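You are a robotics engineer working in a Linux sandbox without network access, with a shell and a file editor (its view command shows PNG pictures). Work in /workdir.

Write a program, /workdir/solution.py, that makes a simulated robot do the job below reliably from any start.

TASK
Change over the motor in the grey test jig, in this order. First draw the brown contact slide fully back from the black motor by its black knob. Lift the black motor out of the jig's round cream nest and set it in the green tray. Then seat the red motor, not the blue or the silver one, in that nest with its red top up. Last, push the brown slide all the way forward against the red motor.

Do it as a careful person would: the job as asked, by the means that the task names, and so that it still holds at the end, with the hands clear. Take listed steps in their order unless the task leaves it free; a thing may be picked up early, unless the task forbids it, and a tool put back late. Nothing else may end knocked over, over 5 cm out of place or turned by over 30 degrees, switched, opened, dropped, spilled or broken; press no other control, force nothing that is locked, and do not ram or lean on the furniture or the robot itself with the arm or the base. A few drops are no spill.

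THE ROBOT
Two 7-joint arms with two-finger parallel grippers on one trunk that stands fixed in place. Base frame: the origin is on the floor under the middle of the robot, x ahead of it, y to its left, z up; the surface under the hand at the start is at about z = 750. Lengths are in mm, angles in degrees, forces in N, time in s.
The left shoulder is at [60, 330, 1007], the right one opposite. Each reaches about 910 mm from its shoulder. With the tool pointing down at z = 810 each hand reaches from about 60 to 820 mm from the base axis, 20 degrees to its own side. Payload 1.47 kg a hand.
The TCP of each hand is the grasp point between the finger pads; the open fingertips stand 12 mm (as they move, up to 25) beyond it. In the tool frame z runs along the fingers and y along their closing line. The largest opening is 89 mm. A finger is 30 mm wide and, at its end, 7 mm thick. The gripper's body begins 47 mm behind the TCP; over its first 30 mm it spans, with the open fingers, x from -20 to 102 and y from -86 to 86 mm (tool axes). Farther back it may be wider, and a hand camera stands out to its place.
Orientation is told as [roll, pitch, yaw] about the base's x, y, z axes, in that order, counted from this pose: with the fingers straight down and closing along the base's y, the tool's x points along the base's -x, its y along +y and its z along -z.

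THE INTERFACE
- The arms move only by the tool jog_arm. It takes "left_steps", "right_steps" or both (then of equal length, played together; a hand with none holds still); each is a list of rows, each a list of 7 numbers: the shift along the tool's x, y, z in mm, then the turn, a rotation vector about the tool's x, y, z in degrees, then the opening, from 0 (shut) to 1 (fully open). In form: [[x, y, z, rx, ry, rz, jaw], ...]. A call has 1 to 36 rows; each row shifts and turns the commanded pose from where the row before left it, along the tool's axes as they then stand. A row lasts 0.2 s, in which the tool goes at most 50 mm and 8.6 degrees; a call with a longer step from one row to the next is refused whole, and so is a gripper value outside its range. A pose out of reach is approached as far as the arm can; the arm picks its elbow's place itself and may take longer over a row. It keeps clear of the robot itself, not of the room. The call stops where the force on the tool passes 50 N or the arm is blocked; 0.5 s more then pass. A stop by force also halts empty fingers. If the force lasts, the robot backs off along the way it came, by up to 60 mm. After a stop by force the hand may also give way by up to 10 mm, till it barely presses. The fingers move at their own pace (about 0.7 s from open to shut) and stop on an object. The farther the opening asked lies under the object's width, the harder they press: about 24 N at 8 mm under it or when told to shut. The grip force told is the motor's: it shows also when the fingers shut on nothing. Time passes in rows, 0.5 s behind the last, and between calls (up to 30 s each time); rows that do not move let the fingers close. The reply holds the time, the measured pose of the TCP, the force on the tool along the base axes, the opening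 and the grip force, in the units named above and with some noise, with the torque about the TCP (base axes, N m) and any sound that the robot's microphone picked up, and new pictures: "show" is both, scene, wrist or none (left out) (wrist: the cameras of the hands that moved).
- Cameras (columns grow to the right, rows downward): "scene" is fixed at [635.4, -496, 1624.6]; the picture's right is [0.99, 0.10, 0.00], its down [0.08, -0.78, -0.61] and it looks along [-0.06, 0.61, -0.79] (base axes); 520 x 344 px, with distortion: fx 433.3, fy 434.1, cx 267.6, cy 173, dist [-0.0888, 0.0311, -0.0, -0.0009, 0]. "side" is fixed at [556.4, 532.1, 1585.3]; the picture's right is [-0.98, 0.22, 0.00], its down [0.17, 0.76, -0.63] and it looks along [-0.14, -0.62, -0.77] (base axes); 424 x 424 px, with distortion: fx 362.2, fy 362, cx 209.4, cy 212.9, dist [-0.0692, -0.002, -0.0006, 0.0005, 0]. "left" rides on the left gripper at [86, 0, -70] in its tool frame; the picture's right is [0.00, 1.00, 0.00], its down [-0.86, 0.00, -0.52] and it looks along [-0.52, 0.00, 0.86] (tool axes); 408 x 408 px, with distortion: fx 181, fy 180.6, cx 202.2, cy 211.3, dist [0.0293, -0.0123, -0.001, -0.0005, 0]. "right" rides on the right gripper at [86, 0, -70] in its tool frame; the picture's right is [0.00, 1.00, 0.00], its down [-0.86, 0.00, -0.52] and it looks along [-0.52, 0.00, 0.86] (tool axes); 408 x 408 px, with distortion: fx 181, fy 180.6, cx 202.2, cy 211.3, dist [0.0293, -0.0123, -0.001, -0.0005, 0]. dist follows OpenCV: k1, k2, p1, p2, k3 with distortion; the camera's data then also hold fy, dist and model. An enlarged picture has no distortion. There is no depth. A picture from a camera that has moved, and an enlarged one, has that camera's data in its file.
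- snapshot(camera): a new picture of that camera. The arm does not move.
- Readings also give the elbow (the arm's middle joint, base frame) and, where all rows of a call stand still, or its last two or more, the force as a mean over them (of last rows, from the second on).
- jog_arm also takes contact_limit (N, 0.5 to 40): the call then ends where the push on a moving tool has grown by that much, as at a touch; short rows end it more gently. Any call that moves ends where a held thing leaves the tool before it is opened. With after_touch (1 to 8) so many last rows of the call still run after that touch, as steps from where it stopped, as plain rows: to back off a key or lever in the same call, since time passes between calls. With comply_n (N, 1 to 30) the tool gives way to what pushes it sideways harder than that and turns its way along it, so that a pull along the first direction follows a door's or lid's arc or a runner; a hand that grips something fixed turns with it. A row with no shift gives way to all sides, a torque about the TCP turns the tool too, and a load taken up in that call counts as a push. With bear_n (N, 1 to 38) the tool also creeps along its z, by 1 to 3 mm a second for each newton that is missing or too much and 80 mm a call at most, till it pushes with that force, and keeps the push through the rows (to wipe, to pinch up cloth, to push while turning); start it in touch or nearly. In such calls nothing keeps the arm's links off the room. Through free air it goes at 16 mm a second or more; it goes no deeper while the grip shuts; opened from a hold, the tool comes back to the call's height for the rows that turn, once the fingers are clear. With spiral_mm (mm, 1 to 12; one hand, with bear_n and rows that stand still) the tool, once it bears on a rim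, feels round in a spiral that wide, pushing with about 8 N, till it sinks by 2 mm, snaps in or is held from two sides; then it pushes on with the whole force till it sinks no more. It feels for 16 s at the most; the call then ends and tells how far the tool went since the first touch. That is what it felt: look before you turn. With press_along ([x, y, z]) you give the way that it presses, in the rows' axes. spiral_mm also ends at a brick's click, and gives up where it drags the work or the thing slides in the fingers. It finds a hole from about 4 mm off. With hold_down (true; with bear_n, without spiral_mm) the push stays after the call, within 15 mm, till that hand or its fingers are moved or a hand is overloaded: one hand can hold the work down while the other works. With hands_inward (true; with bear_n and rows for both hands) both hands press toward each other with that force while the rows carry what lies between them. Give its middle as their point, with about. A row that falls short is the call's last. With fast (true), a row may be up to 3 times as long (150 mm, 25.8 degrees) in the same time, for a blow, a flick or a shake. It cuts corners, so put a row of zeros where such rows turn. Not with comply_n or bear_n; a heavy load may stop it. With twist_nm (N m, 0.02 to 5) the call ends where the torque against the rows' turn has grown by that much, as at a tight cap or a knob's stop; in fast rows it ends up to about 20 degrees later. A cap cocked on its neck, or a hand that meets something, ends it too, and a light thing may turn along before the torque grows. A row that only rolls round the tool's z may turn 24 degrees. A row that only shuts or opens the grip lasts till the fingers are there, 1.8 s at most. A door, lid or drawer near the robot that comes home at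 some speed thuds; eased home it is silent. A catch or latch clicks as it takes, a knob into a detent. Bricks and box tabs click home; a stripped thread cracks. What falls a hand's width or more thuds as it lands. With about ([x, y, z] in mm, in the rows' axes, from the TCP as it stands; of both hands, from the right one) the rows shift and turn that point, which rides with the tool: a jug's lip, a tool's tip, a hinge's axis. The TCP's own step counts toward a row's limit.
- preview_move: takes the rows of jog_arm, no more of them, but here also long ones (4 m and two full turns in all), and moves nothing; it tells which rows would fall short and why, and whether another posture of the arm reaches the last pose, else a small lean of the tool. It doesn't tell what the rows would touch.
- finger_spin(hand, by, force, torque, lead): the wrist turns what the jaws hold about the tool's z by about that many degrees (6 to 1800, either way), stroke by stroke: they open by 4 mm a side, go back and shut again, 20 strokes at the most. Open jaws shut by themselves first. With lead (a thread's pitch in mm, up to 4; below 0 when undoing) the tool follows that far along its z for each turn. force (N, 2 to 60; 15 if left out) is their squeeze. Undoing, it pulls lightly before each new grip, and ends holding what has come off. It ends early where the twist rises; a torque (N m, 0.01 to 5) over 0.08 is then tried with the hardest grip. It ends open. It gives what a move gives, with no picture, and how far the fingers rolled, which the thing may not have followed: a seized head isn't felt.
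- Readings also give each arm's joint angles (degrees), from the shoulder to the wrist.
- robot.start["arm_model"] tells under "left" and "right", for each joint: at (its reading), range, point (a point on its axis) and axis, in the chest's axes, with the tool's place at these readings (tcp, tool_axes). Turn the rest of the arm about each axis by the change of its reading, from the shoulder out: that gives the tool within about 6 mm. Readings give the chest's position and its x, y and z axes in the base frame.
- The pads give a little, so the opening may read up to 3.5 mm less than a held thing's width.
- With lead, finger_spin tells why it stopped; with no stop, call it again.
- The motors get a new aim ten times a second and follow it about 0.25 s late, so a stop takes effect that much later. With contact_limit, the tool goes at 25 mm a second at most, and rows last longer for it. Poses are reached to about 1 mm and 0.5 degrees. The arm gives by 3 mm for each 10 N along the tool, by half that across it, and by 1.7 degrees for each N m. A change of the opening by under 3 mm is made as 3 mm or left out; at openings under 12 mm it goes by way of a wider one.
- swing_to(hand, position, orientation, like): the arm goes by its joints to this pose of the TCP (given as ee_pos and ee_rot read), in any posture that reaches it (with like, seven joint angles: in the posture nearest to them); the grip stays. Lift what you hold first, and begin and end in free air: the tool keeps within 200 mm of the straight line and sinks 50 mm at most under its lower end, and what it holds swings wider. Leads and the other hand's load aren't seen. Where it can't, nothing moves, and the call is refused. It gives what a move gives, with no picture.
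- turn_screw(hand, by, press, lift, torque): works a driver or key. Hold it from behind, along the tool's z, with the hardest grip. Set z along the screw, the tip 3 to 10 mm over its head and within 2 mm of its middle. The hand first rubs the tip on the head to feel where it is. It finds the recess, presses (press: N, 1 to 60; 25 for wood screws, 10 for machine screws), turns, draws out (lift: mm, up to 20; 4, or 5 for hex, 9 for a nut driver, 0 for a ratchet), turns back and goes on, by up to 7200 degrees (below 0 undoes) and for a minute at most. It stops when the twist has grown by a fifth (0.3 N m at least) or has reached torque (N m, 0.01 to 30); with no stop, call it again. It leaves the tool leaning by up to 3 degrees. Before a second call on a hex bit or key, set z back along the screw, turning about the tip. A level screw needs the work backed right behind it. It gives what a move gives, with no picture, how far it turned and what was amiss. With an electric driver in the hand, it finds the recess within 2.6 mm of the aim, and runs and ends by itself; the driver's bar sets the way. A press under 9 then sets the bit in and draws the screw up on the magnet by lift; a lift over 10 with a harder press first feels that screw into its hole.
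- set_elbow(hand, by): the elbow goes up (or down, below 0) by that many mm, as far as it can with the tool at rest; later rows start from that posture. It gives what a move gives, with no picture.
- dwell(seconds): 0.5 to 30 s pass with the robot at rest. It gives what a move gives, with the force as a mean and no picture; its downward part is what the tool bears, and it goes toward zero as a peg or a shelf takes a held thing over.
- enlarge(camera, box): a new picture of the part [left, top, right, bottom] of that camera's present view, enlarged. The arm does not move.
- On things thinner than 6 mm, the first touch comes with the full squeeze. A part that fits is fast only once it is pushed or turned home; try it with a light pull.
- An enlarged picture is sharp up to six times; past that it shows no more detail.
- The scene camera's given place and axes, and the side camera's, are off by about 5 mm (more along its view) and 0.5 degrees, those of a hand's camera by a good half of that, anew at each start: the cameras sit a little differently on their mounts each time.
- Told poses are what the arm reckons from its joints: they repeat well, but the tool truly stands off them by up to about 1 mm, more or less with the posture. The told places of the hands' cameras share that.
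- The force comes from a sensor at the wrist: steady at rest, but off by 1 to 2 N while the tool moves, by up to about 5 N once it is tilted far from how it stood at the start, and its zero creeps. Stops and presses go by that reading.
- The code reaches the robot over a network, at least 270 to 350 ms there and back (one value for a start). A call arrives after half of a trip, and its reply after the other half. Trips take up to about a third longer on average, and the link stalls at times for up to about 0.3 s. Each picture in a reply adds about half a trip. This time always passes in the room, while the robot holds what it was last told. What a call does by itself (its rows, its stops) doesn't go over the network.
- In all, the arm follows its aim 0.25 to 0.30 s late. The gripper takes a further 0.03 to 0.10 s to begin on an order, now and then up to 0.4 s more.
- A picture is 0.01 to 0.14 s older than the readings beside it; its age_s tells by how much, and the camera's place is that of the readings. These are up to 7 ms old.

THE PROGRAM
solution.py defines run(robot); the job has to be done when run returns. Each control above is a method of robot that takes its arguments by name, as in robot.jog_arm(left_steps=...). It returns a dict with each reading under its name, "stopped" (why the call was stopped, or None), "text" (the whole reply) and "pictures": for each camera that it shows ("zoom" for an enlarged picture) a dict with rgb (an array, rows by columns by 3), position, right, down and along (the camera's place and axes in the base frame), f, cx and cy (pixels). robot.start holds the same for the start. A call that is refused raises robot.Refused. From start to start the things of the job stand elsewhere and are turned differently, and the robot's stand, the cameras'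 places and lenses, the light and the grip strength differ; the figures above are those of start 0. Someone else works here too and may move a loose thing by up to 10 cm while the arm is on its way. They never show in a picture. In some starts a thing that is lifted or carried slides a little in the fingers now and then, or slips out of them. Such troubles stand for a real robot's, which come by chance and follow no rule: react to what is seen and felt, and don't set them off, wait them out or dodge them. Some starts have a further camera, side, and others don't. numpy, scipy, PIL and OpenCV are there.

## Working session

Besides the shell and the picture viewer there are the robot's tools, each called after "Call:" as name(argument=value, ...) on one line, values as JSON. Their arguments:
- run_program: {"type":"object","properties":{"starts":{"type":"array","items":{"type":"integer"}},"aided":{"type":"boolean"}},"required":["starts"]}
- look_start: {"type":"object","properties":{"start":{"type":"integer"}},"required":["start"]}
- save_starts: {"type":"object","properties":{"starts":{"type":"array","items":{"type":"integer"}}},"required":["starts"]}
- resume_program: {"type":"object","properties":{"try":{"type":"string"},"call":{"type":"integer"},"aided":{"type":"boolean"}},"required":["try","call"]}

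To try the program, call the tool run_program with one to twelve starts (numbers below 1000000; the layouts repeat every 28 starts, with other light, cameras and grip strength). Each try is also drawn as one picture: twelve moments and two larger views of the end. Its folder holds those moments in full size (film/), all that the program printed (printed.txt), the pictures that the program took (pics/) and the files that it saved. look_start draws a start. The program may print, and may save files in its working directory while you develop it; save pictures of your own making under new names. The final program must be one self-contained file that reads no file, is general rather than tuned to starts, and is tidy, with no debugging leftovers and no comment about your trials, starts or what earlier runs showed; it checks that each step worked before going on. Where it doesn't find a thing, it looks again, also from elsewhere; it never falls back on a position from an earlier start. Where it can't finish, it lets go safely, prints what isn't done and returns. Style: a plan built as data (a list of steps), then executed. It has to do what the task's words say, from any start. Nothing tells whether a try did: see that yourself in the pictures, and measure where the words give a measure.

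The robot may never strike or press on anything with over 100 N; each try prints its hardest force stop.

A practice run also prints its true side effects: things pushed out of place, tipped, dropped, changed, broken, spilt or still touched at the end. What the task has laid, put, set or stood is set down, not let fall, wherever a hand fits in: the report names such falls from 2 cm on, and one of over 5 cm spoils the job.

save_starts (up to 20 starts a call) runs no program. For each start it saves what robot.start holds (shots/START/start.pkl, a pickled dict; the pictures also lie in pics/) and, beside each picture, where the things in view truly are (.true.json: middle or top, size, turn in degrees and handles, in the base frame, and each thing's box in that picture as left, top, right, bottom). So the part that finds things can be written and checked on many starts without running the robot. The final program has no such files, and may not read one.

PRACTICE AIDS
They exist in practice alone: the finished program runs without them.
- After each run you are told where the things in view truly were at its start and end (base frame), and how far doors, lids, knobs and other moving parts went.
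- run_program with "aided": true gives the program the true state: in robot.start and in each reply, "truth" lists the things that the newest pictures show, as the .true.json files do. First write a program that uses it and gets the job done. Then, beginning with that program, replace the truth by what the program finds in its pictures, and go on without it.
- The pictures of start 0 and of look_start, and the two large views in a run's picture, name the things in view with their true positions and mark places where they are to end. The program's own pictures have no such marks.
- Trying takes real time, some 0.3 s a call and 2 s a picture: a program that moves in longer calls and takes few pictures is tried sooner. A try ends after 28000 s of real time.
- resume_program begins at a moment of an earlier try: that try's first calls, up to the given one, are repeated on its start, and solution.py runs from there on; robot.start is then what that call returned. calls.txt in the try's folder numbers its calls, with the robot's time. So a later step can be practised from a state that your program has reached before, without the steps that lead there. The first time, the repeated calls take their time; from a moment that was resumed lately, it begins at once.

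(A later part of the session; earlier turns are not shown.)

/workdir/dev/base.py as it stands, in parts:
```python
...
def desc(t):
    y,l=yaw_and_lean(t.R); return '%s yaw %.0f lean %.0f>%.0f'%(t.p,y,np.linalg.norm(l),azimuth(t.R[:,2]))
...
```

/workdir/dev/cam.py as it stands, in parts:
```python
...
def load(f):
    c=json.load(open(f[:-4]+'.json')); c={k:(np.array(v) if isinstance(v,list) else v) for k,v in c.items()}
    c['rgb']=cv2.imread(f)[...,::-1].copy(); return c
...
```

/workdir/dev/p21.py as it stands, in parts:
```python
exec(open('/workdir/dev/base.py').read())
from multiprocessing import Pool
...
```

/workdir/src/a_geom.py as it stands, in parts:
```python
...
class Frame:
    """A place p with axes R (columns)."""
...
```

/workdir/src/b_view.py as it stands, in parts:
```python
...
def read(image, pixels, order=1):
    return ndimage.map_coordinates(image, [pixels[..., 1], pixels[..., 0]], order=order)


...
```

Call:
run_program(starts=[353,429], aided=true)

```text
start 353: the program ran to its end; ended at 230 s after 98 calls; force stops 0; side effects: none; picture: runs/020_start353/film.png
truly, at the start (base frame, mm): run test jig contact slide middle [515.0, -30.0, 815.0], slid to 36.0 (shut 0.0, open 36.0); nutless brushless motor middle [496.0, 20.0, 802.0], turned -90.0 degrees; tested motor tray top [857.0, 44.0, 754.0], turned 73.0 degrees; nutless brushless motor middle [366.0, 185.0, 758.0], turned -96.0 degrees; run test jig nest top [515.0, 20.0, 797.0], turned -90.0 degrees; run test jig throttle dial middle [410.0, -140.0, 798.0], turned to 0.0 degrees (shut 0.0, open 150.0); motor rotor middle [515.0, 20.0, 817.0], turned to 0.0 degrees (shut 0.0, open 360.0); spare test lead middle [717.0, -210.0, 1117.0],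 turned -90.0 degrees; spare test lead middle [717.0, -240.0, 1107.0], turned -90.0 degrees; spare test lead middle [717.0, -270.0, 1097.0], turned -90.0 degrees; motor rotor middle [385.0, 183.0, 774.0], turned to 0.0 degrees (shut 0.0, open 360.0); spare test lead middle [717.0, -300.0, 1087.0], turned -90.0 degrees; motor rotor middle [474.0, 179.0, 774.0], turned to 0.0 degrees (shut 0.0, open 360.0); untested motor tray middle [410.0, 212.0, 757.0], turned -90.0 degrees; spare test lead middle [717.0, -330.0, 1117.0], turned -90.0 degrees; motor rotor middle [472.0, 242.0, 774.0], turned to 0.0 degrees (shut 0.0, open 360.0)
truly, at the end (base frame, mm): run test jig contact slide middle [515.0, -30.0, 815.0], slid to 36.0 (shut 0.0, open 36.0); nutless brushless motor middle [840.0, 41.0, 759.0], turned -77.0 degrees; tested motor tray top [857.0, 44.0, 754.0], turned 73.0 degrees; nutless brushless motor middle [496.0, 19.0, 802.0], turned -90.0 degrees; run test jig nest top [515.0, 20.0, 797.0], turned -90.0 degrees; motor rotor middle [472.0, 242.0, 774.0], turned to 0.0 degrees (shut 0.0, open 360.0); motor rotor middle [474.0, 179.0, 774.0], turned to 0.0 degrees (shut 0.0, open 360.0); untested motor tray middle [410.0, 212.0, 757.0], turned -90.0 degrees; nutless brushless motor middle [453.0, 242.0, 758.0], turned -91.0 degrees; nutless brushless motor middle [455.0, 177.0, 758.0], turned -85.0 degrees; motor rotor middle [515.0, 20.0, 817.0], turned to -0.4 degrees (shut 0.0, open 360.0); motor tray pack middle [458.0, 450.0, 715.0], turned -90.0 degrees; clip lead middle [332.0, -347.0, 729.0]; clip lead middle [321.0, -332.0, 726.0]; clip lead middle [312.0, -320.0, 725.0]; run test jig throttle dial middle [410.0, -140.0, 798.0], turned to 0.0 degrees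 (shut 0.0, open 150.0)
truly, parts that move: run test jig contact slide slides from 0 (shut) to 36 (open) mm: 36 at the start, -0 to 36 on the way, 36 at the end; run test jig throttle dial turns from 0 (shut) to 150 (open) degrees: 0 at the start, 0 to 0 on the way, 0 at the end; motor rotor turns from 0 (shut) to 360 (open) degrees: 0 at the start, -0.4 to 0 on the way, -0.4 at the end; motor rotor turns from 0 (shut) to 360 (open) degrees: 0 at the start, 0 to 0 on the way, 0 at the end; motor rotor turns from 0 (shut) to 360 (open) degrees: 0 at the start, 0 to 0 on the way, 0 at the end; motor rotor turns from 0 (shut) to 360 (open) degrees: 0 at the start, 0 to 0 on the way, 0 at the end; motor rotor turns from 0 (shut) to 360 (open) degrees: 0.4 at the start, 0.4 to 0.4 on the way, 0.4 at the end; motor rotor turns from 0 (shut) to 360 (open) degrees: 0.4 at the start, 0.4 to 0.4 on the way, 0.4 at the end
Done: find the jig
Done: draw the slide back
Done: set the black motor in the green tray
Done: seat the red motor in the nest
Done: push the slide forward
Done: take the hands clear

start 429: the program ran to its end; ended at 225 s after 98 calls; force stops 0; side effects: none; picture: runs/020_start429/film.png
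truly, at the start (base frame, mm): run test jig contact slide middle [565.0, -80.0, 815.0], slid to 36.0 (shut 0.0, open 36.0); nutless brushless motor middle [546.0, -30.0, 802.0], turned -90.0 degrees; tested motor tray top [881.0, -36.0, 754.0], turned 102.0 degrees; nutless brushless motor middle [416.0, 135.0, 758.0], turned -96.0 degrees; run test jig nest top [565.0, -30.0, 797.0], turned -90.0 degrees; motor rotor middle [435.0, 133.0, 774.0], turned to 0.0 degrees (shut 0.0, open 360.0); motor rotor middle [522.0, 192.0, 774.0], turned to 0.0 degrees (shut 0.0, open 360.0); untested motor tray middle [460.0, 162.0, 757.0], turned -90.0 degrees; motor rotor middle [524.0, 129.0, 774.0], turned to 0.0 degrees (shut 0.0, open 360.0); nutless brushless motor middle [503.0, 192.0, 758.0], turned -91.0 degrees; nutless brushless motor middle [505.0, 127.0, 758.0], turned -85.0 degrees; run test jig throttle dial middle [460.0, -190.0, 798.0], turned to 0.0 degrees (shut 0.0, open 150.0); motor rotor middle [565.0, -30.0, 817.0], turned to 0.0 degrees (shut 0.0, open 360.0); motor tray pack middle [508.0, 400.0, 715.0], turned -90.0 degrees; spare test lead middle [767.0, -260.0, 1117.0], turned -90.0 degrees; spare test lead middle [767.0, -290.0, 1107.0], turned -90.0 degrees
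truly, at the end (base frame, mm): run test jig contact slide middle [565.0, -80.0, 815.0], slid to 36.0 (shut 0.0, open 36.0); nutless brushless motor middle [836.0, 2.0, 759.0], turned -78.0 degrees; tested motor tray top [881.0, -36.0, 754.0], turned 102.0 degrees; nutless brushless motor middle [547.0, -30.0, 802.0], turned -91.0 degrees; run test jig nest top [565.0, -30.0, 797.0], turned -90.0 degrees; motor rotor middle [522.0, 192.0, 774.0], turned to 0.0 degrees (shut 0.0, open 360.0); untested motor tray middle [460.0, 162.0, 757.0], turned -90.0 degrees; nutless brushless motor middle [503.0, 192.0, 758.0], turned -91.0 degrees; motor rotor middle [524.0, 129.0, 774.0], turned to 0.0 degrees (shut 0.0, open 360.0); nutless brushless motor middle [505.0, 127.0, 758.0], turned -85.0 degrees; motor tray pack middle [508.0, 400.0, 715.0], turned -90.0 degrees; clip lead middle [382.0, -397.0, 729.0]; clip lead middle [371.0, -382.0, 726.0]; clip lead middle [362.0, -370.0, 725.0]; run test jig throttle dial middle [460.0, -190.0, 798.0], turned to 0.0 degrees (shut 0.0, open 150.0); motor rotor middle [565.0, -31.0, 817.0], turned to -0.2 degrees (shut 0.0, open 360.0)
truly, parts that move: run test jig contact slide slides from 0 (shut) to 36 (open) mm: 36 at the start, -0 to 36 on the way, 36 at the end; motor rotor turns from 0 (shut) to 360 (open) degrees: 0 at the start, 0 to 0 on the way, 0 at the end; motor rotor turns from 0 (shut) to 360 (open) degrees: 0 at the start, 0 to 0 on the way, 0 at the end; motor rotor turns from 0 (shut) to 360 (open) degrees: 0 at the start, 0 to 0 on the way, 0 at the end; run test jig throttle dial turns from 0 (shut) to 150 (open) degrees: 0 at the start, 0 to 0 on the way, 0 at the end; motor rotor turns from 0 (shut)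 to 360 (open) degrees: 0 at the start, 0 to 0 on the way, 0 at the end; motor rotor turns from 0 (shut) to 360 (open) degrees: -0.1 at the start, -0.2 to -0.1 on the way, -0.2 at the end; motor rotor turns from 0 (shut) to 360 (open) degrees: -0.1 at the start, -0.1 to -0.1 on the way, -0.1 at the end
Done: find the jig
Done: draw the slide back
Done: set the black motor in the green tray
Done: seat the red motor in the nest
Done: push the slide forward
Done: take the hands clear
```

```bash
cd /workdir && cat > dev/jj.py <<'EOF'
exec(open('/workdir/dev/base.py').read())
np.set_printoptions(precision=0)
for d in sys.argv[1:]:
    M,J=pickle.load(open(glob.glob('runs/%s/jogs.pkl'%d)[-1],'rb')); print(d)
    for side,p0,R0,j0,rows,p1,R1,j1,st in J:
        if side=='left' and np.abs(np.subtract(j1,j0)).max()>8: print(len(rows),desc(Frame(p1,R1)).replace('. ',' '),np.round(j1).astype(int))
EOF
python dev/jj.py '020*353' '020*429'
```

```text
020*353
9 [540   1 980.] yaw 0 lean 0>0 [  56   24  -28   86   11   73 -153]
4 [531   1 892.] yaw 0 lean 0>0 [  58   26  -28   98   14   59 -154]
12 [516  16 897.] yaw 70 lean 20>-109 [  56   21  -32  107   37   59 -105]
12 [496  21 897.] yaw 140 lean 40>-40 [ 69   7 -25 134  85   0 -80]
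12 [ 399  241 1000.] yaw 160 lean 0>126 [ 44 -27 -25 134 -12  71   6]
13 [493 -31 903.] yaw 170 lean 18>-40 [ 52  11 -13 121   5  30  26]
13 [493 -30 903.] yaw 111 lean 18>-40 [ 44  11  -5 121   2  29 -31]
12 [658 117 876.] yaw 160 lean 42>-19 [ 20  23   3 123  19  -9 -18]
16 [504  28 885.] yaw 235 lean 10>-34 [ 76  16 -44 119  17  40  78]
18 [504  28 885.] yaw 146 lean 10>-35 [ 65  14 -32 120  11  39  -8]
18 [505  28 885.] yaw 56 lean 10>-35 [ 51  12 -17 120   6  38 -94]
18 [482  43 872.] yaw 144 lean 40>-36 [  47    9   -4  128  129   -5 -123]
14 [510  25 833.] yaw 144 lean 40>-36 [  53   19  -12  121  135    0 -128]
30 [851  50 812.] yaw 155 lean 40>-25 [ 35  74 -34  50  60  28 -35]
7 [822  62 828.] yaw 155 lean 40>-25 [ 39  63 -31  66  62  24 -43]
12 [810  63 824.] yaw 101 lean 42>-19 [ 38  59 -23  73  54  13 -96]
15 [810  63 825.] yaw 175 lean 42>-20 [ 44  62 -33  71  68  18 -27]
15 [810  64 825.] yaw 250 lean 42>-19 [ 47  65 -41  71  76  22  46]
13 [750  85 876.] yaw 190 lean 42>-20 [ 52  46 -36  92  72  16 -21]
14 [425 190 934.] yaw 189 lean 0>54 [ 132   30 -118  135   30   64    6]
13 [426 190 934.] yaw 129 lean 0>103 [ 143   22 -126  135   20   60  -46]
14 [386 182 846.] yaw 66 lean 0>-141 [ 150   16 -125  149   20   42 -105]
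18 [386 182 845.] yaw 155 lean 0>-58 [ 134   27 -109  148   36   48  -28]
18 [386 183 845.] yaw 246 lean 0>66 [ 125   46 -102  145   53   61   50]
18 [385 182 839.] yaw 152 lean 0>152 [ 134   26 -108  148   35   46  -30]
14 [384 182 789.] yaw 152 lean 0>-73 [117  17 -88 151  32  33 -28]
5 [385 182 808.] yaw 152 lean 0>-55 [127  20 -99 150  33  38 -28]
21 [515  20 847.] yaw 157 lean 0>112 [ 83  38 -58 105  38  59 -13]
16 [505  28 885.] yaw 236 lean 10>-34 [103  40 -78 116  51  54  56]
18 [505  28 885.] yaw 146 lean 10>-36 [ 94  26 -64 118  34  45 -24]
18 [504  27 885.] yaw 56 lean 10>-33 [  80   18  -48  119   20   41 -104]
20 [400 240 999.] yaw 160 lean 0>-96 [ 61 -32 -38 134 -20  73  13]
12 [495 -14 903.] yaw 172 lean 16>-38 [ 73  13 -36 120  13  34  21]
13 [495 -14 904.] yaw 112 lean 16>-39 [ 63  11 -25 120   9  34 -36]
12 [400 239 999.] yaw 160 lean 0>-20 [ 49 -28 -29 135 -14  71   8]
020*429
8 [540  -0 980.] yaw -0 lean 0>0 [  42   22   -9   86    4   72 -148]
5 [575 -49 892.] yaw 0 lean 0>0 [  43   38   -9   77    6   66 -147]
12 [560 -34 897.] yaw 70 lean 20>-110 [ 41  30 -14  90  31  61 -96]
12 [541 -29 897.] yaw 140 lean 40>-40 [ 54  16 -11 124  63   0 -59]
13 [ 399  239 1000.] yaw 160 lean 0>-38 [ 55 -30 -34 135 -17  72  11]
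14 [528 -66 893.] yaw 170 lean 32>-41 [ 63  19 -21 121  27  10   9]
13 [529 -67 893.] yaw 110 lean 32>-40 [ 50  18  -9 122   9   8 -37]
11 [710  71 876.] yaw 158 lean 42>-22 [ 28  33  -3 107  28  -2 -24]
16 [541 -14 880.] yaw 235 lean 24>-35 [ 78  22 -43 119  35  23  65]
18 [541 -13 880.] yaw 145 lean 24>-35 [ 62  18 -26 121  20  20 -14]
18 [540 -13 879.] yaw 54 lean 24>-35 [ 45  16  -9 122   6  18 -94]
18 [533  -7 872.] yaw 144 lean 40>-36 [ 27  17  17 131  47 -11 -44]
14 [560 -28 834.] yaw 144 lean 40>-36 [ 27  28  17 123  44 -14 -43]
26 [849   9 811.] yaw 154 lean 40>-25 [ 30  75 -18  43  34  25 -20]
7 [820  22 829.] yaw 154 lean 40>-26 [ 32  62 -14  64  36  18 -27]
17 [809  26 825.] yaw 68 lean 42>-22 [ 24  58  -2  73   4   8 -93]
18 [808  26 825.] yaw 158 lean 42>-22 [ 35  60 -16  70  39  12 -26]
18 [808  26 825.] yaw 248 lean 42>-22 [ 44  63 -31  68  62  18  52]
13 [775  12 877.] yaw 186 lean 42>-24 [ 43  50 -23  80  47  14  -1]
14 [476 141 935.] yaw 185 lean 0>-85 [ 75  -1 -50 123   0  57  30]
13 [476 139 934.] yaw 125 lean 0>99 [ 72   0 -48 123   0  58 -30]
13 [439 133 845.] yaw 62 lean 0>-163 [ 79   4 -52 136   6  42 -94]
18 [438 132 845.] yaw 152 lean 0>-118 [ 87   5 -59 136   7  42  -6]
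18 [438 131 845.] yaw 242 lean 0>63 [ 98   8 -70 136  11  42  82]
19 [435 132 840.] yaw 145 lean 0>29 [ 83   5 -55 137   6  40 -11]
14 [434 132 790.] yaw 146 lean 0>172 [ 79  16 -50 137  22  35 -23]
21 [565 -30 847.] yaw 150 lean 0>-11 [ 66  43 -41  86  30  62 -12]
17 [540 -14 879.] yaw 234 lean 24>-35 [ 91  30 -58 118  51  29  55]
18 [540 -13 879.] yaw 145 lean 24>-35 [ 76  22 -41 120  33  22 -23]
18 [541 -13 880.] yaw 55 lean 24>-36 [  60   18  -24  121   19   19 -104]
21 [400 240 999.] yaw 160 lean 0>-173 [ 46 -27 -27 134 -12  71   6]
14 [530 -51 895.] yaw 171 lean 30>-39 [ 54  16 -14 122  13  12  20]
13 [530 -52 895.] yaw 111 lean 30>-39 [ 43  16  -3 123   3  12 -33]
14 [ 400  240 1000.] yaw 160 lean 0>-173 [ 28 -24 -12 135  -5  70   0]
```

```bash
cd /workdir && ls && wc -l src/* && cat src/d_move.py
```

```text
build.sh
dev
pics
runs
shots
solution.py
src
start0
trace.txt
  258 src/a_geom.py
  221 src/b_view.py
  229 src/c_find.py
  248 src/d_move.py
  333 src/e_job.py
 1289 total

# ---------------------------------------------------------------- moving

class Hand:
    """One arm with its gripper."""

    def __init__(self, robot, side):
        self.robot, self.side = robot, side
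        self.opening = FULL_GAP
        self.guard = {}
        self.note(robot.start)

    def note(self, reply):
        turn = Rotation.from_euler("xyz", reply[f"{self.side}_ee_rot"], degrees=True)
        self.pose = Frame(np.array(reply[f"{self.side}_ee_pos"], float), turn.as_matrix() @ tool_axes(0.0))
        self.gap = reply[f"{self.side}_finger_gap"]

    def rows(self, goals, step, turn):
        poses = [self.pose]
        for goal in goals:
            poses += between(poses[-1], goal, step, turn)
        steps = [before.inverse().then(after) for before, after in zip(poses, poses[1:])]
        return [np.r_[s.p, Rotation.from_matrix(s.R).as_rotvec(degrees=True), self.opening / FULL_GAP].tolist()
                for s in steps]

    def play(self, rows, **options):
        """Returns why the arm stopped early, or None."""
        for first in range(0, len(rows), 36):
            reply = self.robot.jog_arm(**{f"{self.side}_steps": rows[first:first + 36]}, **options)
            self.note(reply)
            if reply["stopped"]:
                return reply["stopped"]
        return None

    def move(self, *goals, step=35.0, turn=8.0):
        """Go through free air, and take out any miss at the end.

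        A hand that has once met something there goes by touch from then on.
        """
        end = goals[-1]
        for way, slack in ((goals, 4.0), ([end], 10.0)):
            stopped = self.play(self.rows([*way, end], step, turn), **self.guard)
            if stopped and "force" in stopped:
                self.guard = {"contact_limit": 15.0}
            if stopped:
                raise Failed(f"a move ended early: {stopped}")
            if np.linalg.norm(end.p - self.pose.p) < slack and turn_between(self.pose.R, end.R) < 0.6 * slack:
                return
        raise Failed(f"the {self.side} hand did not get where it was sent")

    def feel(self, goal, force, step=4.0):
        """Go slowly toward a pose, till the push has grown by this force; returns the way left."""
        self.play(self.rows([goal, goal], step, 2.0), contact_limit=force)
        return float(np.linalg.norm(goal.p - self.pose.p))

    def grip(self, opening):
        if opening != self.opening:
            self.opening = opening
            self.play(self.rows([self.pose], 1.0, 1.0))

    def can_reach(self, *goals):
        for coarse in (1.0, 2.0, 4.0):
            rows = self.rows(goals, 80.0 * coarse, 20.0 * coarse)
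            if len(rows) <= 36:
                return "fall short" not in self.robot.preview_move(**{f"{self.side}_steps": rows})["text"]
        return False


class Room:
    """What stands about the jig, for keeping the left hand and its load clear of it."""

    def __init__(self, jig, drawn, motors):
        slide = (-16.0, 16.0, BLOCK_Y - 17.5 - drawn, BLOCK_Y + 17.5 - drawn, BLOCK_TOP)
        pins = (-6.0, 6.0, BLOCK_Y - drawn, -MOTOR_R - drawn, PINS[:, 2].max())
        posts = [DIAL, (0.0, 0.0, RING_R, RING_TOP), (0.0, KNOB_Y - drawn, KNOB_R, KNOB_TOP)]
        posts += [(x, y, MOTOR_R + 4.0, z + 25.0) for x, y, z in map(jig.local, motors)]
        self.jig = jig
        self.blocks = np.array([(*box, 0.0) for box in (DECK, RAIL, DISPLAY, slide, pins, *LOW_STOCK)]
                               + [(x, x, y, y, top, radius) for x, y, radius, top in posts])

    def beside(self, points):
        """How far each point is beside each block, and the blocks' tops."""
        x, y, _ = self.jig.local(points).reshape(-1, 3).T[..., None]
        x0, x1, y0, y1, top, radius = self.blocks.T
        out = np.array([np.maximum(x0 - x, x - x1), np.maximum(y0 - y, y - y1)])
        return np.hypot(*np.maximum(out, 0.0)) + np.minimum(out.max(0), 0.0) - radius, top + self.jig.p[2]

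    def level(self, points, margin=0.0):
        """The height of what is under each point, or within a margin of it."""
        beside, tops = self.beside(points)
        return np.where(beside < margin, tops, BENCH_Z).max(1).reshape(np.shape(points)[:-1])

    def headroom(self, points):
        """How far the points stay from the jig's cable and from the other things too tall to pass over."""
        local = self.jig.local(points)
        least = min(np.maximum(low - local, local - high).max(1).min() for low, high in KEEP_OUT)
        for start, run in zip(CABLE, np.diff(CABLE, axis=0)):
            share = np.clip((local - start) @ run / (run @ run), 0.0, 1.0)
            least = min(least, np.linalg.norm(local - start - share[:, None] * run, axis=1).min() - CABLE_R)
        return least

    def clearance(self, points):
        beside, tops = self.beside(points)
        return min(np.maximum(beside, points[:, 2:] - tops).min(), points[:, 2].min() - BENCH_Z,
                   self.headroom(points))

    def raised(self, pose, points, margin):
        """The pose lifted till these points of the tool pass over everything, tray rims too."""
        points = pose.world(points)
        level = np.maximum(self.level(points, margin), BENCH_Z + TRAY_RIM)
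        return pose.shifted(max((level + margin - points[:, 2]).max(), 0.0) * UP)

    def route(self, start, goal, points, margin):
        """Poses from over start to over goal, as low as the margin allows, or None."""
        aside = self.jig.R[:, 1]
        detours = [[], *([start.shifted(by * aside), goal.shifted(by * aside)] for by in (30.0, 80.0)),
                   [Frame(self.jig.world(SPARE_SPOT + 100.0 * UP), easy_axes(self.jig.p))]]
        at_ends = min(self.headroom(self.raised(end, points, margin).world(points)) for end in (start, goal))
        allowed = min(margin / 2, max(at_ends, -6.0), self.headroom(start.world(points))) - 2.0
        for stops in detours:
            poses = [start]
            for stop in [*stops, goal]:
                poses += between(poses[-1], stop, 1.3 * margin, min(0.5 * margin, 7.0))
            heights = ndimage.maximum_filter1d([self.raised(pose, points, margin).p[2] for pose in poses], 3)
            poses = [pose.shifted((z - pose.p[2]) * UP) for pose, z in zip(poses, heights)]
            if min(self.headroom(pose.world(points)) for pose in poses) > allowed:
                return poses
        return None

    def viewpoints(self, point, distance):
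        """Poses that aim the fingers at a point from about this distance: the widest clear roll of the hand."""
        def is_clear(pose):
            return strain(pose, point) < np.inf and self.clearance(pose.world(hand_points(FULL_GAP))) > VIEW_MARGIN

        runs = [[]]
        for back, aside in product((0.0, 25.0, 50.0, 100.0), (0.0, 30.0)):
            aim = point + aside * self.jig.R[:, 1]
            poses = [backed_off(Frame(aim, easy_axes(point) @ turned(roll * UP)), distance + back)
                     for roll in range(-90, 91, 15)]
            runs += [list(run) for clear, run in groupby(poses, is_clear) if clear]
            if max(map(len, runs)) > len(poses) / 3:
                break
        return max(runs, key=len)


def easy_axes(place):
    """How the left hand best stands at a place: camera ahead, and leaning out the more the farther it is."""
    out = (place - SHOULDER) * [1, 1, 0]
    lean = np.clip((np.linalg.norm(out) - 500.0) / 5.0, 0.0, 42.0)
    return tool_axes(azimuth(out) + 180.0, lean_toward(azimuth(out), lean))


def strain(tools, place):
    """How far poses of the left hand are turned from the easy one at a place; infinite out of reach."""
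    fingers = tools.R[..., 2]
    to_wrist = tools.p - WRIST_LENGTH * fingers - SHOULDER
    along = (to_wrist * fingers).sum(-1)
    across = np.linalg.norm(np.cross(to_wrist, fingers), axis=-1) - WRIST_OFFSET
    turn = turn_between(tools.R, easy_axes(place))
    return np.where((np.hypot(along, across) < ARM_LENGTH) & (fingers[..., 2] < -0.5) & (turn < 160.0),
                    turn, np.inf)


# ---------------------------------------------------------------- choosing a grip

@dataclass
class Grips:
    """Ways to hold a motor: tool poses in the motor's frame, their openings, and what speaks against each."""
    tools: Frame
    openings: np.ndarray
    costs: np.ndarray

    def tool(self, index):
        return Frame(self.tools.p[index], self.tools.R[index])


def all_grips():
    """All round the motor: the grips across its can, those by its two ends, and askew ones for tight places."""
    kinds = [(Frame(np.array([-back, 0.0, height]), tool_axes(0.0, lean_toward(0.0, lean))), 2 * MOTOR_R, cost)
             for lean, height, back, cost in SIDE_GRIPS]
    kinds += [(Frame(np.array([-17.0, aside, SHAFT_TOP / 2]), tool_axes(90.0, lean_toward(0.0, 90.0))),
               SHAFT_TOP, END_GRIP_COST + abs(aside)) for aside in (0.0, -6.0, 6.0)]
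    kinds += [(backed_off(Frame(MOTOR_R * UP, tool_axes(roll, lean_toward(0.0, lean))), 17.0),
               np.hypot(2 * MOTOR_R, MOTOR_TOP), ASKEW_GRIP_COST + 200.0 * abs(np.sin(np.radians(2 * roll))))
              for roll, lean in product(range(0, 180, 15), (75.0, 90.0, 105.0))]
    leads = np.vstack(np.linspace(MOTOR_LEADS[:4], MOTOR_LEADS[4:], 12))
    rows = []
    for (tool, width, cost), spin, flip in product(kinds, np.arange(0.0, 360.0, 7.5), (0.0, 180.0)):
        tool = level_frame(np.zeros(3), spin).then(tool).then(level_frame(np.zeros(3), flip))
        x, y, z = tool.local(leads).T
        on_leads = ((np.abs(x) < 16.0) & (np.abs(y) > width / 2 - 1.0) & (z < fingertip(width))).any()
        rows.append((tool.p, tool.R, width + 2 * FINGER_ROOM, cost + ON_LEADS_COST * on_leads))
    places, axes, openings, costs = map(np.array, zip(*rows))
    return Grips(Frame(places, axes), openings, costs)


def backed_off(tool, by=APPROACH):
    return tool.shifted(-by * tool.R[:, 2])


def ways_to_move(room, motor, goals, grips):
    """The (grip, opening, goal) that take a motor to one of the (cost, goal) without a collision, best first."""
    def is_clear(at, index):
        tool, points = at.then(grips.tool(index)), hand_points(grips.openings[index])
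        return all(room.clearance(backed_off(tool, by).world(points)) > 2.5 for by in (0.0, APPROACH))

    picks = strain(motor.then(grips.tools), motor.p)
    picks[[i for i in np.flatnonzero(picks < np.inf) if not is_clear(motor, i)]] = np.inf
    costs = np.array([cost + grips.costs + np.hypot(picks, strain(goal.then(grips.tools), goal.p))
                      for cost, goal in goals])
    for cell in np.argsort(costs, axis=None)[:(costs < np.inf).sum()]:
        goal, index = goals[cell // len(picks)][1], cell % len(picks)
        if is_clear(goal, index):
            yield grips.tool(index), grips.openings[index], goal


def inside_tray(tray, motor):
    """How far the motor and its leads stay inside the tray's rim."""
    return TRAY_HALF.min() - TRAY_WALL - np.abs(tray.local(motor.world(MOTOR_POINTS))[:, :2]).max()


def tray_goals(tray):
    """Places for a motor to stand in the tray; the nearer the middle, the better."""
    goals = [(2.0 * np.linalg.norm(spot), tray.then(level_frame(spot + TRAY_FLOOR * UP, yaw)))
             for spot in plan_grid(0.0, 60.0, 15.0).reshape(-1, 3) for yaw in range(0, 360, 15)]
    return [(cost, goal) for cost, goal in goals if inside_tray(tray, goal) > 10.0]


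def tilt_of(motor):
    return angle_between(motor.R[:, 2], UP)


def tipped_to(motor, tilt):
    """The motor tipped about its middle, till its axis is at this angle from upright."""
    return motor.turned_about(motor.world(MOTOR_MIDDLE), lean_toward(azimuth(motor.R[:, 2]), tilt_of(motor) - tilt))


def regrip_goals(jig, motor):
    """Places on the jig's deck to take a new grip: standing, or else lying so that it can be stood up."""
    spot = jig.world(SPARE_SPOT)
    goals = [(STAND_ON_DECK_COST, level_frame(spot, yaw)) for yaw in range(0, 360, 15)]
    axis = motor.R[:, 2]
    if axis[2] > 0.9:
        return goals if np.linalg.norm(motor.p - spot) > MOTOR_R else []
    for turn in range(-60, 61, 15):
        axes = turned((azimuth(SHOULDER - spot) + turn - azimuth(axis)) * UP) @ tipped_to(motor, 90.0).R
        goals.append((LAY_ON_DECK_COST + abs(turn), Frame(spot + MOTOR_R * UP - axes @ MOTOR_MIDDLE, axes)))
    return goals
```

```bash
cd /workdir && cat src/e_job.py
```

```text
# ---------------------------------------------------------------- the job

class Job:
    """What the robot knows of the room, and the things that it can do there."""

    def __init__(self, robot):
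        self.robot = robot
        self.left, self.right = Hand(robot, "left"), Hand(robot, "right")
        self.lens = robot.start["pictures"]["left"]
        self.camera = Camera(self.lens, self.left.pose)
        self.grips = all_grips()
        self.jig = None
        self.drawn = 0.0
        self.tray = None
        self.motors = {}       # the middle of each motor where it was last seen, by colour
        self.in_vain = []      # the (pick, place) poses of moves that did not work

    def room(self, without=None):
        return Room(self.jig, self.drawn, [at for colour, at in self.motors.items() if colour != without])

    # ------------------------------------------------------------ looking

    def snapshot(self):
        return View(self.robot.snapshot(camera="left")["pictures"]["left"], self.camera, self.left.gap)

    def zoom(self, point, radius):
        """An enlarged picture of what lies within a radius of a point."""
        x, y, depth = self.left.pose.then(self.camera.on_tool).local(point)
        middle = np.array([self.lens["cx"], self.lens["cy"]])
        box = middle + self.lens["f"] / depth * np.array([[x - radius, y - radius], [x + radius, y + radius]])
        box = np.clip(box, 0, len(self.lens["rgb"]) - 1).astype(int).ravel().tolist()
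        return View(self.robot.enlarge(camera="left", box=box)["pictures"]["zoom"], self.camera, self.left.gap)

    def travel(self, goal, opening=FULL_GAP, without=None):
        """Take the empty left hand to a pose, well clear of everything, and open it that far."""
        self.left.grip(min(opening, self.left.opening))
        route = self.room(without).route(self.left.pose, goal, hand_points(self.left.opening), TRAVEL_MARGIN)
        if route is None:
            raise Failed("the left hand has no clear way")
        self.left.move(*route, goal)
        self.left.grip(opening)

    def look_round(self, point, distance, count, radius=None):
        """Up to three pictures of a point from different sides; enlarged to a radius about it, if one is given."""
        poses, views = self.room().viewpoints(point, distance), []
        if not poses:
            return views
        if turn_between(self.left.pose.R, poses[0].R) > turn_between(self.left.pose.R, poses[-1].R):
            poses.reverse()
        for share in VIEW_SHARES[count]:
            self.travel(poses[round(share * (len(poses) - 1))])
            views.append(self.zoom(point, radius) if radius else self.snapshot())
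        return views

    def find_jig(self):
        self.right.move(RIGHT_REST)
        for place in SURVEY_PLACES:
            self.left.move(Frame(np.array(place), tool_axes(0.0)))
            for rough in spot_jig(self.snapshot()):
                views = []
                for offset, yaw, lean in JIG_VIEWS:
                    self.left.move(Frame(rough.p + offset, tool_axes(yaw, lean_toward(yaw + 180.0, lean))))
                    views.append(self.zoom(rough.world([0.0, KNOB_Y / 2, BLOCK_TOP]), 70.0))
                jig, quality = fit_jig(views, rough)
                if quality > 0.65:
                    self.jig = jig
                    self.motors = {"black": jig.world(MOTOR_MIDDLE)}
                    return
                self.camera.error = np.zeros(6)
        raise Failed("the jig is not to be seen")

    def find_slide(self):
        views = self.look_round(self.jig.world([0.0, BLOCK_Y - self.drawn / 2, BLOCK_TOP]), 90.0, 2, radius=85.0)
        found, quality = fit_slide(views, self.jig) if views else (None, 0.0)
        if quality < 0.6:
            raise Failed("the slide is not to be seen")
        self.drawn = float(np.clip(found, 0.0, SLIDE_TRAVEL))

    def find_tray(self):
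        targets = [self.jig.world(place) for place in TRAY_SEARCH]
        for target in ([self.tray.p] if self.tray else []) + targets:
            for view in self.look_round(target, 170.0, 1):
                tray = measure_tray(view)
                if tray:
                    self.tray = tray
                    return tray
        raise Failed("the green tray is not to be seen")

    def motor_candidates(self, colour):
        """Where the motor may be: where it was, then whatever looks like it there and farther afield."""
        last = [self.motors[colour]] if colour in self.motors else []
        yield from last
        for target in last + [self.jig.world(place) for place in MOTOR_SEARCH]:
            views = self.look_round(target, 150.0, 2)
            if views:
                self.motors.update(spot_spare_motors(views, self.room(), target))
                yield from islice(spot_motors(views, self.room(colour), target, colour), 3)

    def find_motor(self, colour):
        for middle in self.motor_candidates(colour):
            views = self.look_round(middle, 75.0, 3, radius=70.0)
            motor = measure_motor(views, self.room(colour), middle, colour) if views else None
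            if motor:
                self.motors[colour] = motor.world(MOTOR_MIDDLE)
                return motor
        raise Failed(f"the {colour} motor is not to be seen")

    # ------------------------------------------------------------ the slide

    def work_knob(self, drawn):
        """Grip the knob with the right hand and take it to a stop, pushing no harder than it takes."""
        def at_knob(back):
            return self.jig.then(Frame(np.array([0.0, KNOB_Y - back, KNOB_TOP + 4.0]), tool_axes(-15.0)))

        hand = self.right
        hand.opening = KNOB_OPENING
        hand.move(backed_off(at_knob(self.drawn), 120.0))
        hand.move(backed_off(at_knob(self.drawn), 30.0))
        if hand.feel(at_knob(self.drawn), 8.0) > 5.0:
            raise Failed("the fingers met something over the knob")
        hand.grip(KNOB_SQUEEZE)
        if abs(hand.gap - 2 * KNOB_R) > 5.0:
            raise Failed("the fingers missed the knob")
        beyond = at_knob(drawn + (OVERRUN if drawn else -OVERRUN))
        for force, slack in SLIDE_PUSHES:
            if hand.feel(beyond, force, step=2.0) < OVERRUN + slack:
                break
        self.drawn = KNOB_Y - self.jig.local(hand.pose.p)[1]

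    def move_slide(self, drawn):
        """Move the slide, and look where it has got to, whatever came of it."""
        self.travel(LEFT_REST)
        try:
            self.work_knob(drawn)
        finally:
            self.right.grip(KNOB_OPENING)
            self.right.move(self.right.pose.shifted(APPROACH * UP), step=15.0)
            self.right.move(self.right.pose.shifted(70.0 * UP), RIGHT_REST)
            self.find_slide()

    def check_slide(self, drawn):
        if abs(self.drawn - drawn) > 1.5:
            raise Failed(f"the slide is {abs(self.drawn - drawn):.0f} mm from its stop")

    # ------------------------------------------------------------ the motors

    def choose_way(self, colour, motor, goals, grips):
        """The best way to move a motor that the arm confirms and that has not failed before."""
        ways = ways_to_move(self.room(colour), motor, goals, grips)
        fresh = (way for way in ways if not any(
            alike(motor.then(way[0]), pick) and alike(way[2].then(way[0]), place) for pick, place in self.in_vain))
        for grip, opening, goal in islice(fresh, 25):
            pick, place = motor.then(grip), goal.then(grip)
            if self.left.can_reach(backed_off(pick), pick, place.shifted(30.0 * UP), place.shifted(-5.0 * UP),
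                                   backed_off(place)):
                return grip, opening, goal
            self.in_vain.append((pick, place))
        raise Failed(f"the hand cannot get at the {colour} motor and its place")

    def pick_up(self, colour, motor, grip, opening):
        """Returns the motor's place in the tool frame."""
        self.travel(backed_off(motor.then(grip)), opening, without=colour)
        view = self.zoom(motor.world(MOTOR_MIDDLE), 60.0)
        now, quality = fit_motor([view], motor, colour, [3, 3, 1, 1, 1], (6, 3, 1.5))
        if quality < 0.5 or np.linalg.norm(now.p - motor.p) > 4.0:
            raise Failed(f"the {colour} motor is no longer where it was")
        if self.left.feel(motor.then(grip), 6.0) > 5.0:
            self.left.move(backed_off(self.left.pose), step=10.0)
            raise Failed(f"the fingers met something beside the {colour} motor")
        self.left.grip(SQUEEZE)
        if not self.holds_motor():
            raise Failed(f"the fingers missed the {colour} motor")
        held = self.left.pose.inverse().then(motor)
        return Frame(np.array([held.p[0], grip.inverse().p[1], held.p[2]]), grip.R.T)

    def holds_motor(self):
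        return self.left.opening == SQUEEZE and self.left.gap > 2 * MOTOR_R - 6.0

    def carry(self, colour, held, goal):
        """Take the motor in the hand to just over its goal, low over what lies between."""
        points = np.vstack([hand_points(2 * MOTOR_R), held.world(MOTOR_POINTS)])
        route = self.room(colour).route(self.left.pose, goal.then(held.inverse()), points, CARRY_MARGIN)
        if route is None:
            raise Failed(f"there is no clear way for the {colour} motor")
        try:
            self.left.move(route[0], step=5.0)
            self.left.move(*route[1:], step=15.0, turn=6.0)
        finally:
            self.note_motor_below(colour, self.left.pose.then(held))
        if not self.holds_motor():
            raise Failed(f"the {colour} motor slipped out of the fingers")

    def note_motor_below(self, colour, motor):
        middle = motor.world(MOTOR_MIDDLE)
        self.motors[colour] = np.r_[middle[:2], self.room(colour).level(middle) + MOTOR_R]

    def lower(self, place, probes):
        """Lower the held motor till it touches; while that is on a rim, lift it and try just beside."""
        across, heights = place.R[:, 1], []
        for x, y in probes:
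            aim = place.shifted(x * np.cross(across, UP) + y * across)
            if heights:
                self.left.move(self.left.pose.shifted((RING_TOP + 2.0) * UP), step=4.0)
            self.left.move(aim.shifted((self.left.pose.p[2] - aim.p[2]) * UP), step=4.0, turn=3.0)
            self.left.feel(aim.shifted(-10.0 * UP), 4.0, step=2.0)
            heights.append(self.left.pose.p[2] - place.p[2])
            if heights[-1] < max(0.5 * RING_TOP, max(heights) - 0.7 * RING_TOP):
                return

    def let_go(self, opening):
        self.left.grip(opening)
        self.left.move(backed_off(self.left.pose), step=10.0)

    def move_motor(self, colour, motor, goals, new_goals=None):
        """Move a motor to one of the goals, or else to where it can be gripped anew; True for a goal.

        new_goals(goal) is asked just before it is set down, and tells others if that one no longer serves.
        """
        if tilt_of(motor) < 5.0:
            motor = tipped_to(motor, 0.0)
        grip, opening, goal = self.choose_way(colour, motor, goals + regrip_goals(self.jig, motor), self.grips)
        final = any(goal is wanted for _, wanted in goals)
        self.in_vain.append((motor.then(grip), goal.then(grip)))
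        held = self.pick_up(colour, motor, grip, opening)
        if final:
            self.in_vain.pop()
        self.carry(colour, held, goal)
        others = new_goals(goal) if final and new_goals else None
        if others:
            same_grip = Grips(Frame(grip.p[None], grip.R[None]), np.array([opening]), np.zeros(1))
            goal = self.choose_way(colour, self.left.pose.then(held), others, same_grip)[2]
            self.carry(colour, held, goal)
        in_nest = np.linalg.norm(goal.p - self.jig.p) < NEST_R
        self.lower(goal.then(held.inverse()), NEST_PROBES if in_nest else [(0, 0)])
        self.motors[colour] = goal.world(MOTOR_MIDDLE)
        self.let_go(opening)
        return final

    def tray_goals_if_moved(self, goal):
        tray = measure_tray(self.snapshot())
        if tray is None or inside_tray(tray, goal) > 3.0:
            return None
        self.tray = tray
        return tray_goals(tray)

    def put_in_tray(self, colour):
        for _ in range(GRIPS_IN_A_ROW):
            goals = tray_goals(self.find_tray())
            if self.move_motor(colour, self.find_motor(colour), goals, self.tray_goals_if_moved):
                return

    def check_in_tray(self, colour):
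        motor = self.find_motor(colour)
        if inside_tray(self.find_tray(), motor) < -2.0:
            raise Failed(f"the {colour} motor is not inside the green tray")
        ways_to_right_it = ways_to_move(self.room(colour), motor, regrip_goals(self.jig, motor), self.grips)
        if tilt_of(motor) > UPRIGHT and any(ways_to_right_it):
            raise Failed(f"the {colour} motor does not stand upright in the green tray")

    def seat_in_nest(self, colour):
        goals = [(20.0 * abs(yaw), seat_of(self.jig).then(level_frame(np.zeros(3), yaw))) for yaw in (0, -10, 10)]
        for _ in range(GRIPS_IN_A_ROW):
            if self.move_motor(colour, self.find_motor(colour), goals):
                return

    def check_in_nest(self, colour):
        motor = seat_of(self.jig).inverse().then(self.find_motor(colour))
        *aside, rise = motor.world(MOTOR_MIDDLE) - MOTOR_MIDDLE
        if rise > 0.9 or np.hypot(*aside) > 5.0 or tilt_of(motor) > UPRIGHT:
            raise Failed(f"the {colour} motor does not sit in the nest")
        if abs(azimuth(motor.R[:, 0])) > 25.0:
            raise Failed(f"the {colour} motor's contacts do not face the slide")

    def make_safe(self):
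        """Set down whatever the left hand still grips, right where it is."""
        if self.holds_motor():
            self.left.feel(self.left.pose.shifted(-120.0 * UP), 4.0)
        if self.left.opening == SQUEEZE:
            self.let_go(SHAFT_TOP + 2 * FINGER_ROOM)

    def clear_hands(self):
        self.travel(LEFT_REST)
        self.right.move(RIGHT_REST)


@dataclass
class Step:
    """One step of the job; act and check raise Failed where it did not work."""
    name: str
    act: Callable
    check: Callable = None
    arguments: tuple = ()
    tries: int = 3


PLAN = [
    Step("find the jig", Job.find_jig),
    Step("draw the slide back", Job.move_slide, Job.check_slide, (SLIDE_TRAVEL,)),
    Step("set the black motor in the green tray", Job.put_in_tray, Job.check_in_tray, ("black",), tries=8),
    Step("seat the red motor in the nest", Job.seat_in_nest, Job.check_in_nest, ("red",), tries=8),
    Step("push the slide forward", Job.move_slide, Job.check_slide, (0.0,)),
    Step("take the hands clear", Job.clear_hands),
]


def attempt(job, action, *arguments):
    """Run one action; tells whether it worked."""
    try:
        action(job, *arguments)
    except (Failed, job.robot.Refused) as trouble:
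        print(f"  {trouble}")
        return False
    return True


def carry_out(job, step):
    for _ in range(step.tries):
        if all(attempt(job, action, *step.arguments) for action in (step.act, step.check) if action):
            return True
        attempt(job, Job.make_safe)
    return step.check is not None and attempt(job, step.check, *step.arguments)


def run(robot):
    job = Job(robot)
    for index, step in enumerate(PLAN):
        if not carry_out(job, step):
            if job.jig:
                attempt(job, Job.clear_hands)
            print("Not done: " + "; ".join(left.name for left in PLAN[index:]))
            return
        print(f"Done: {step.name}")
```

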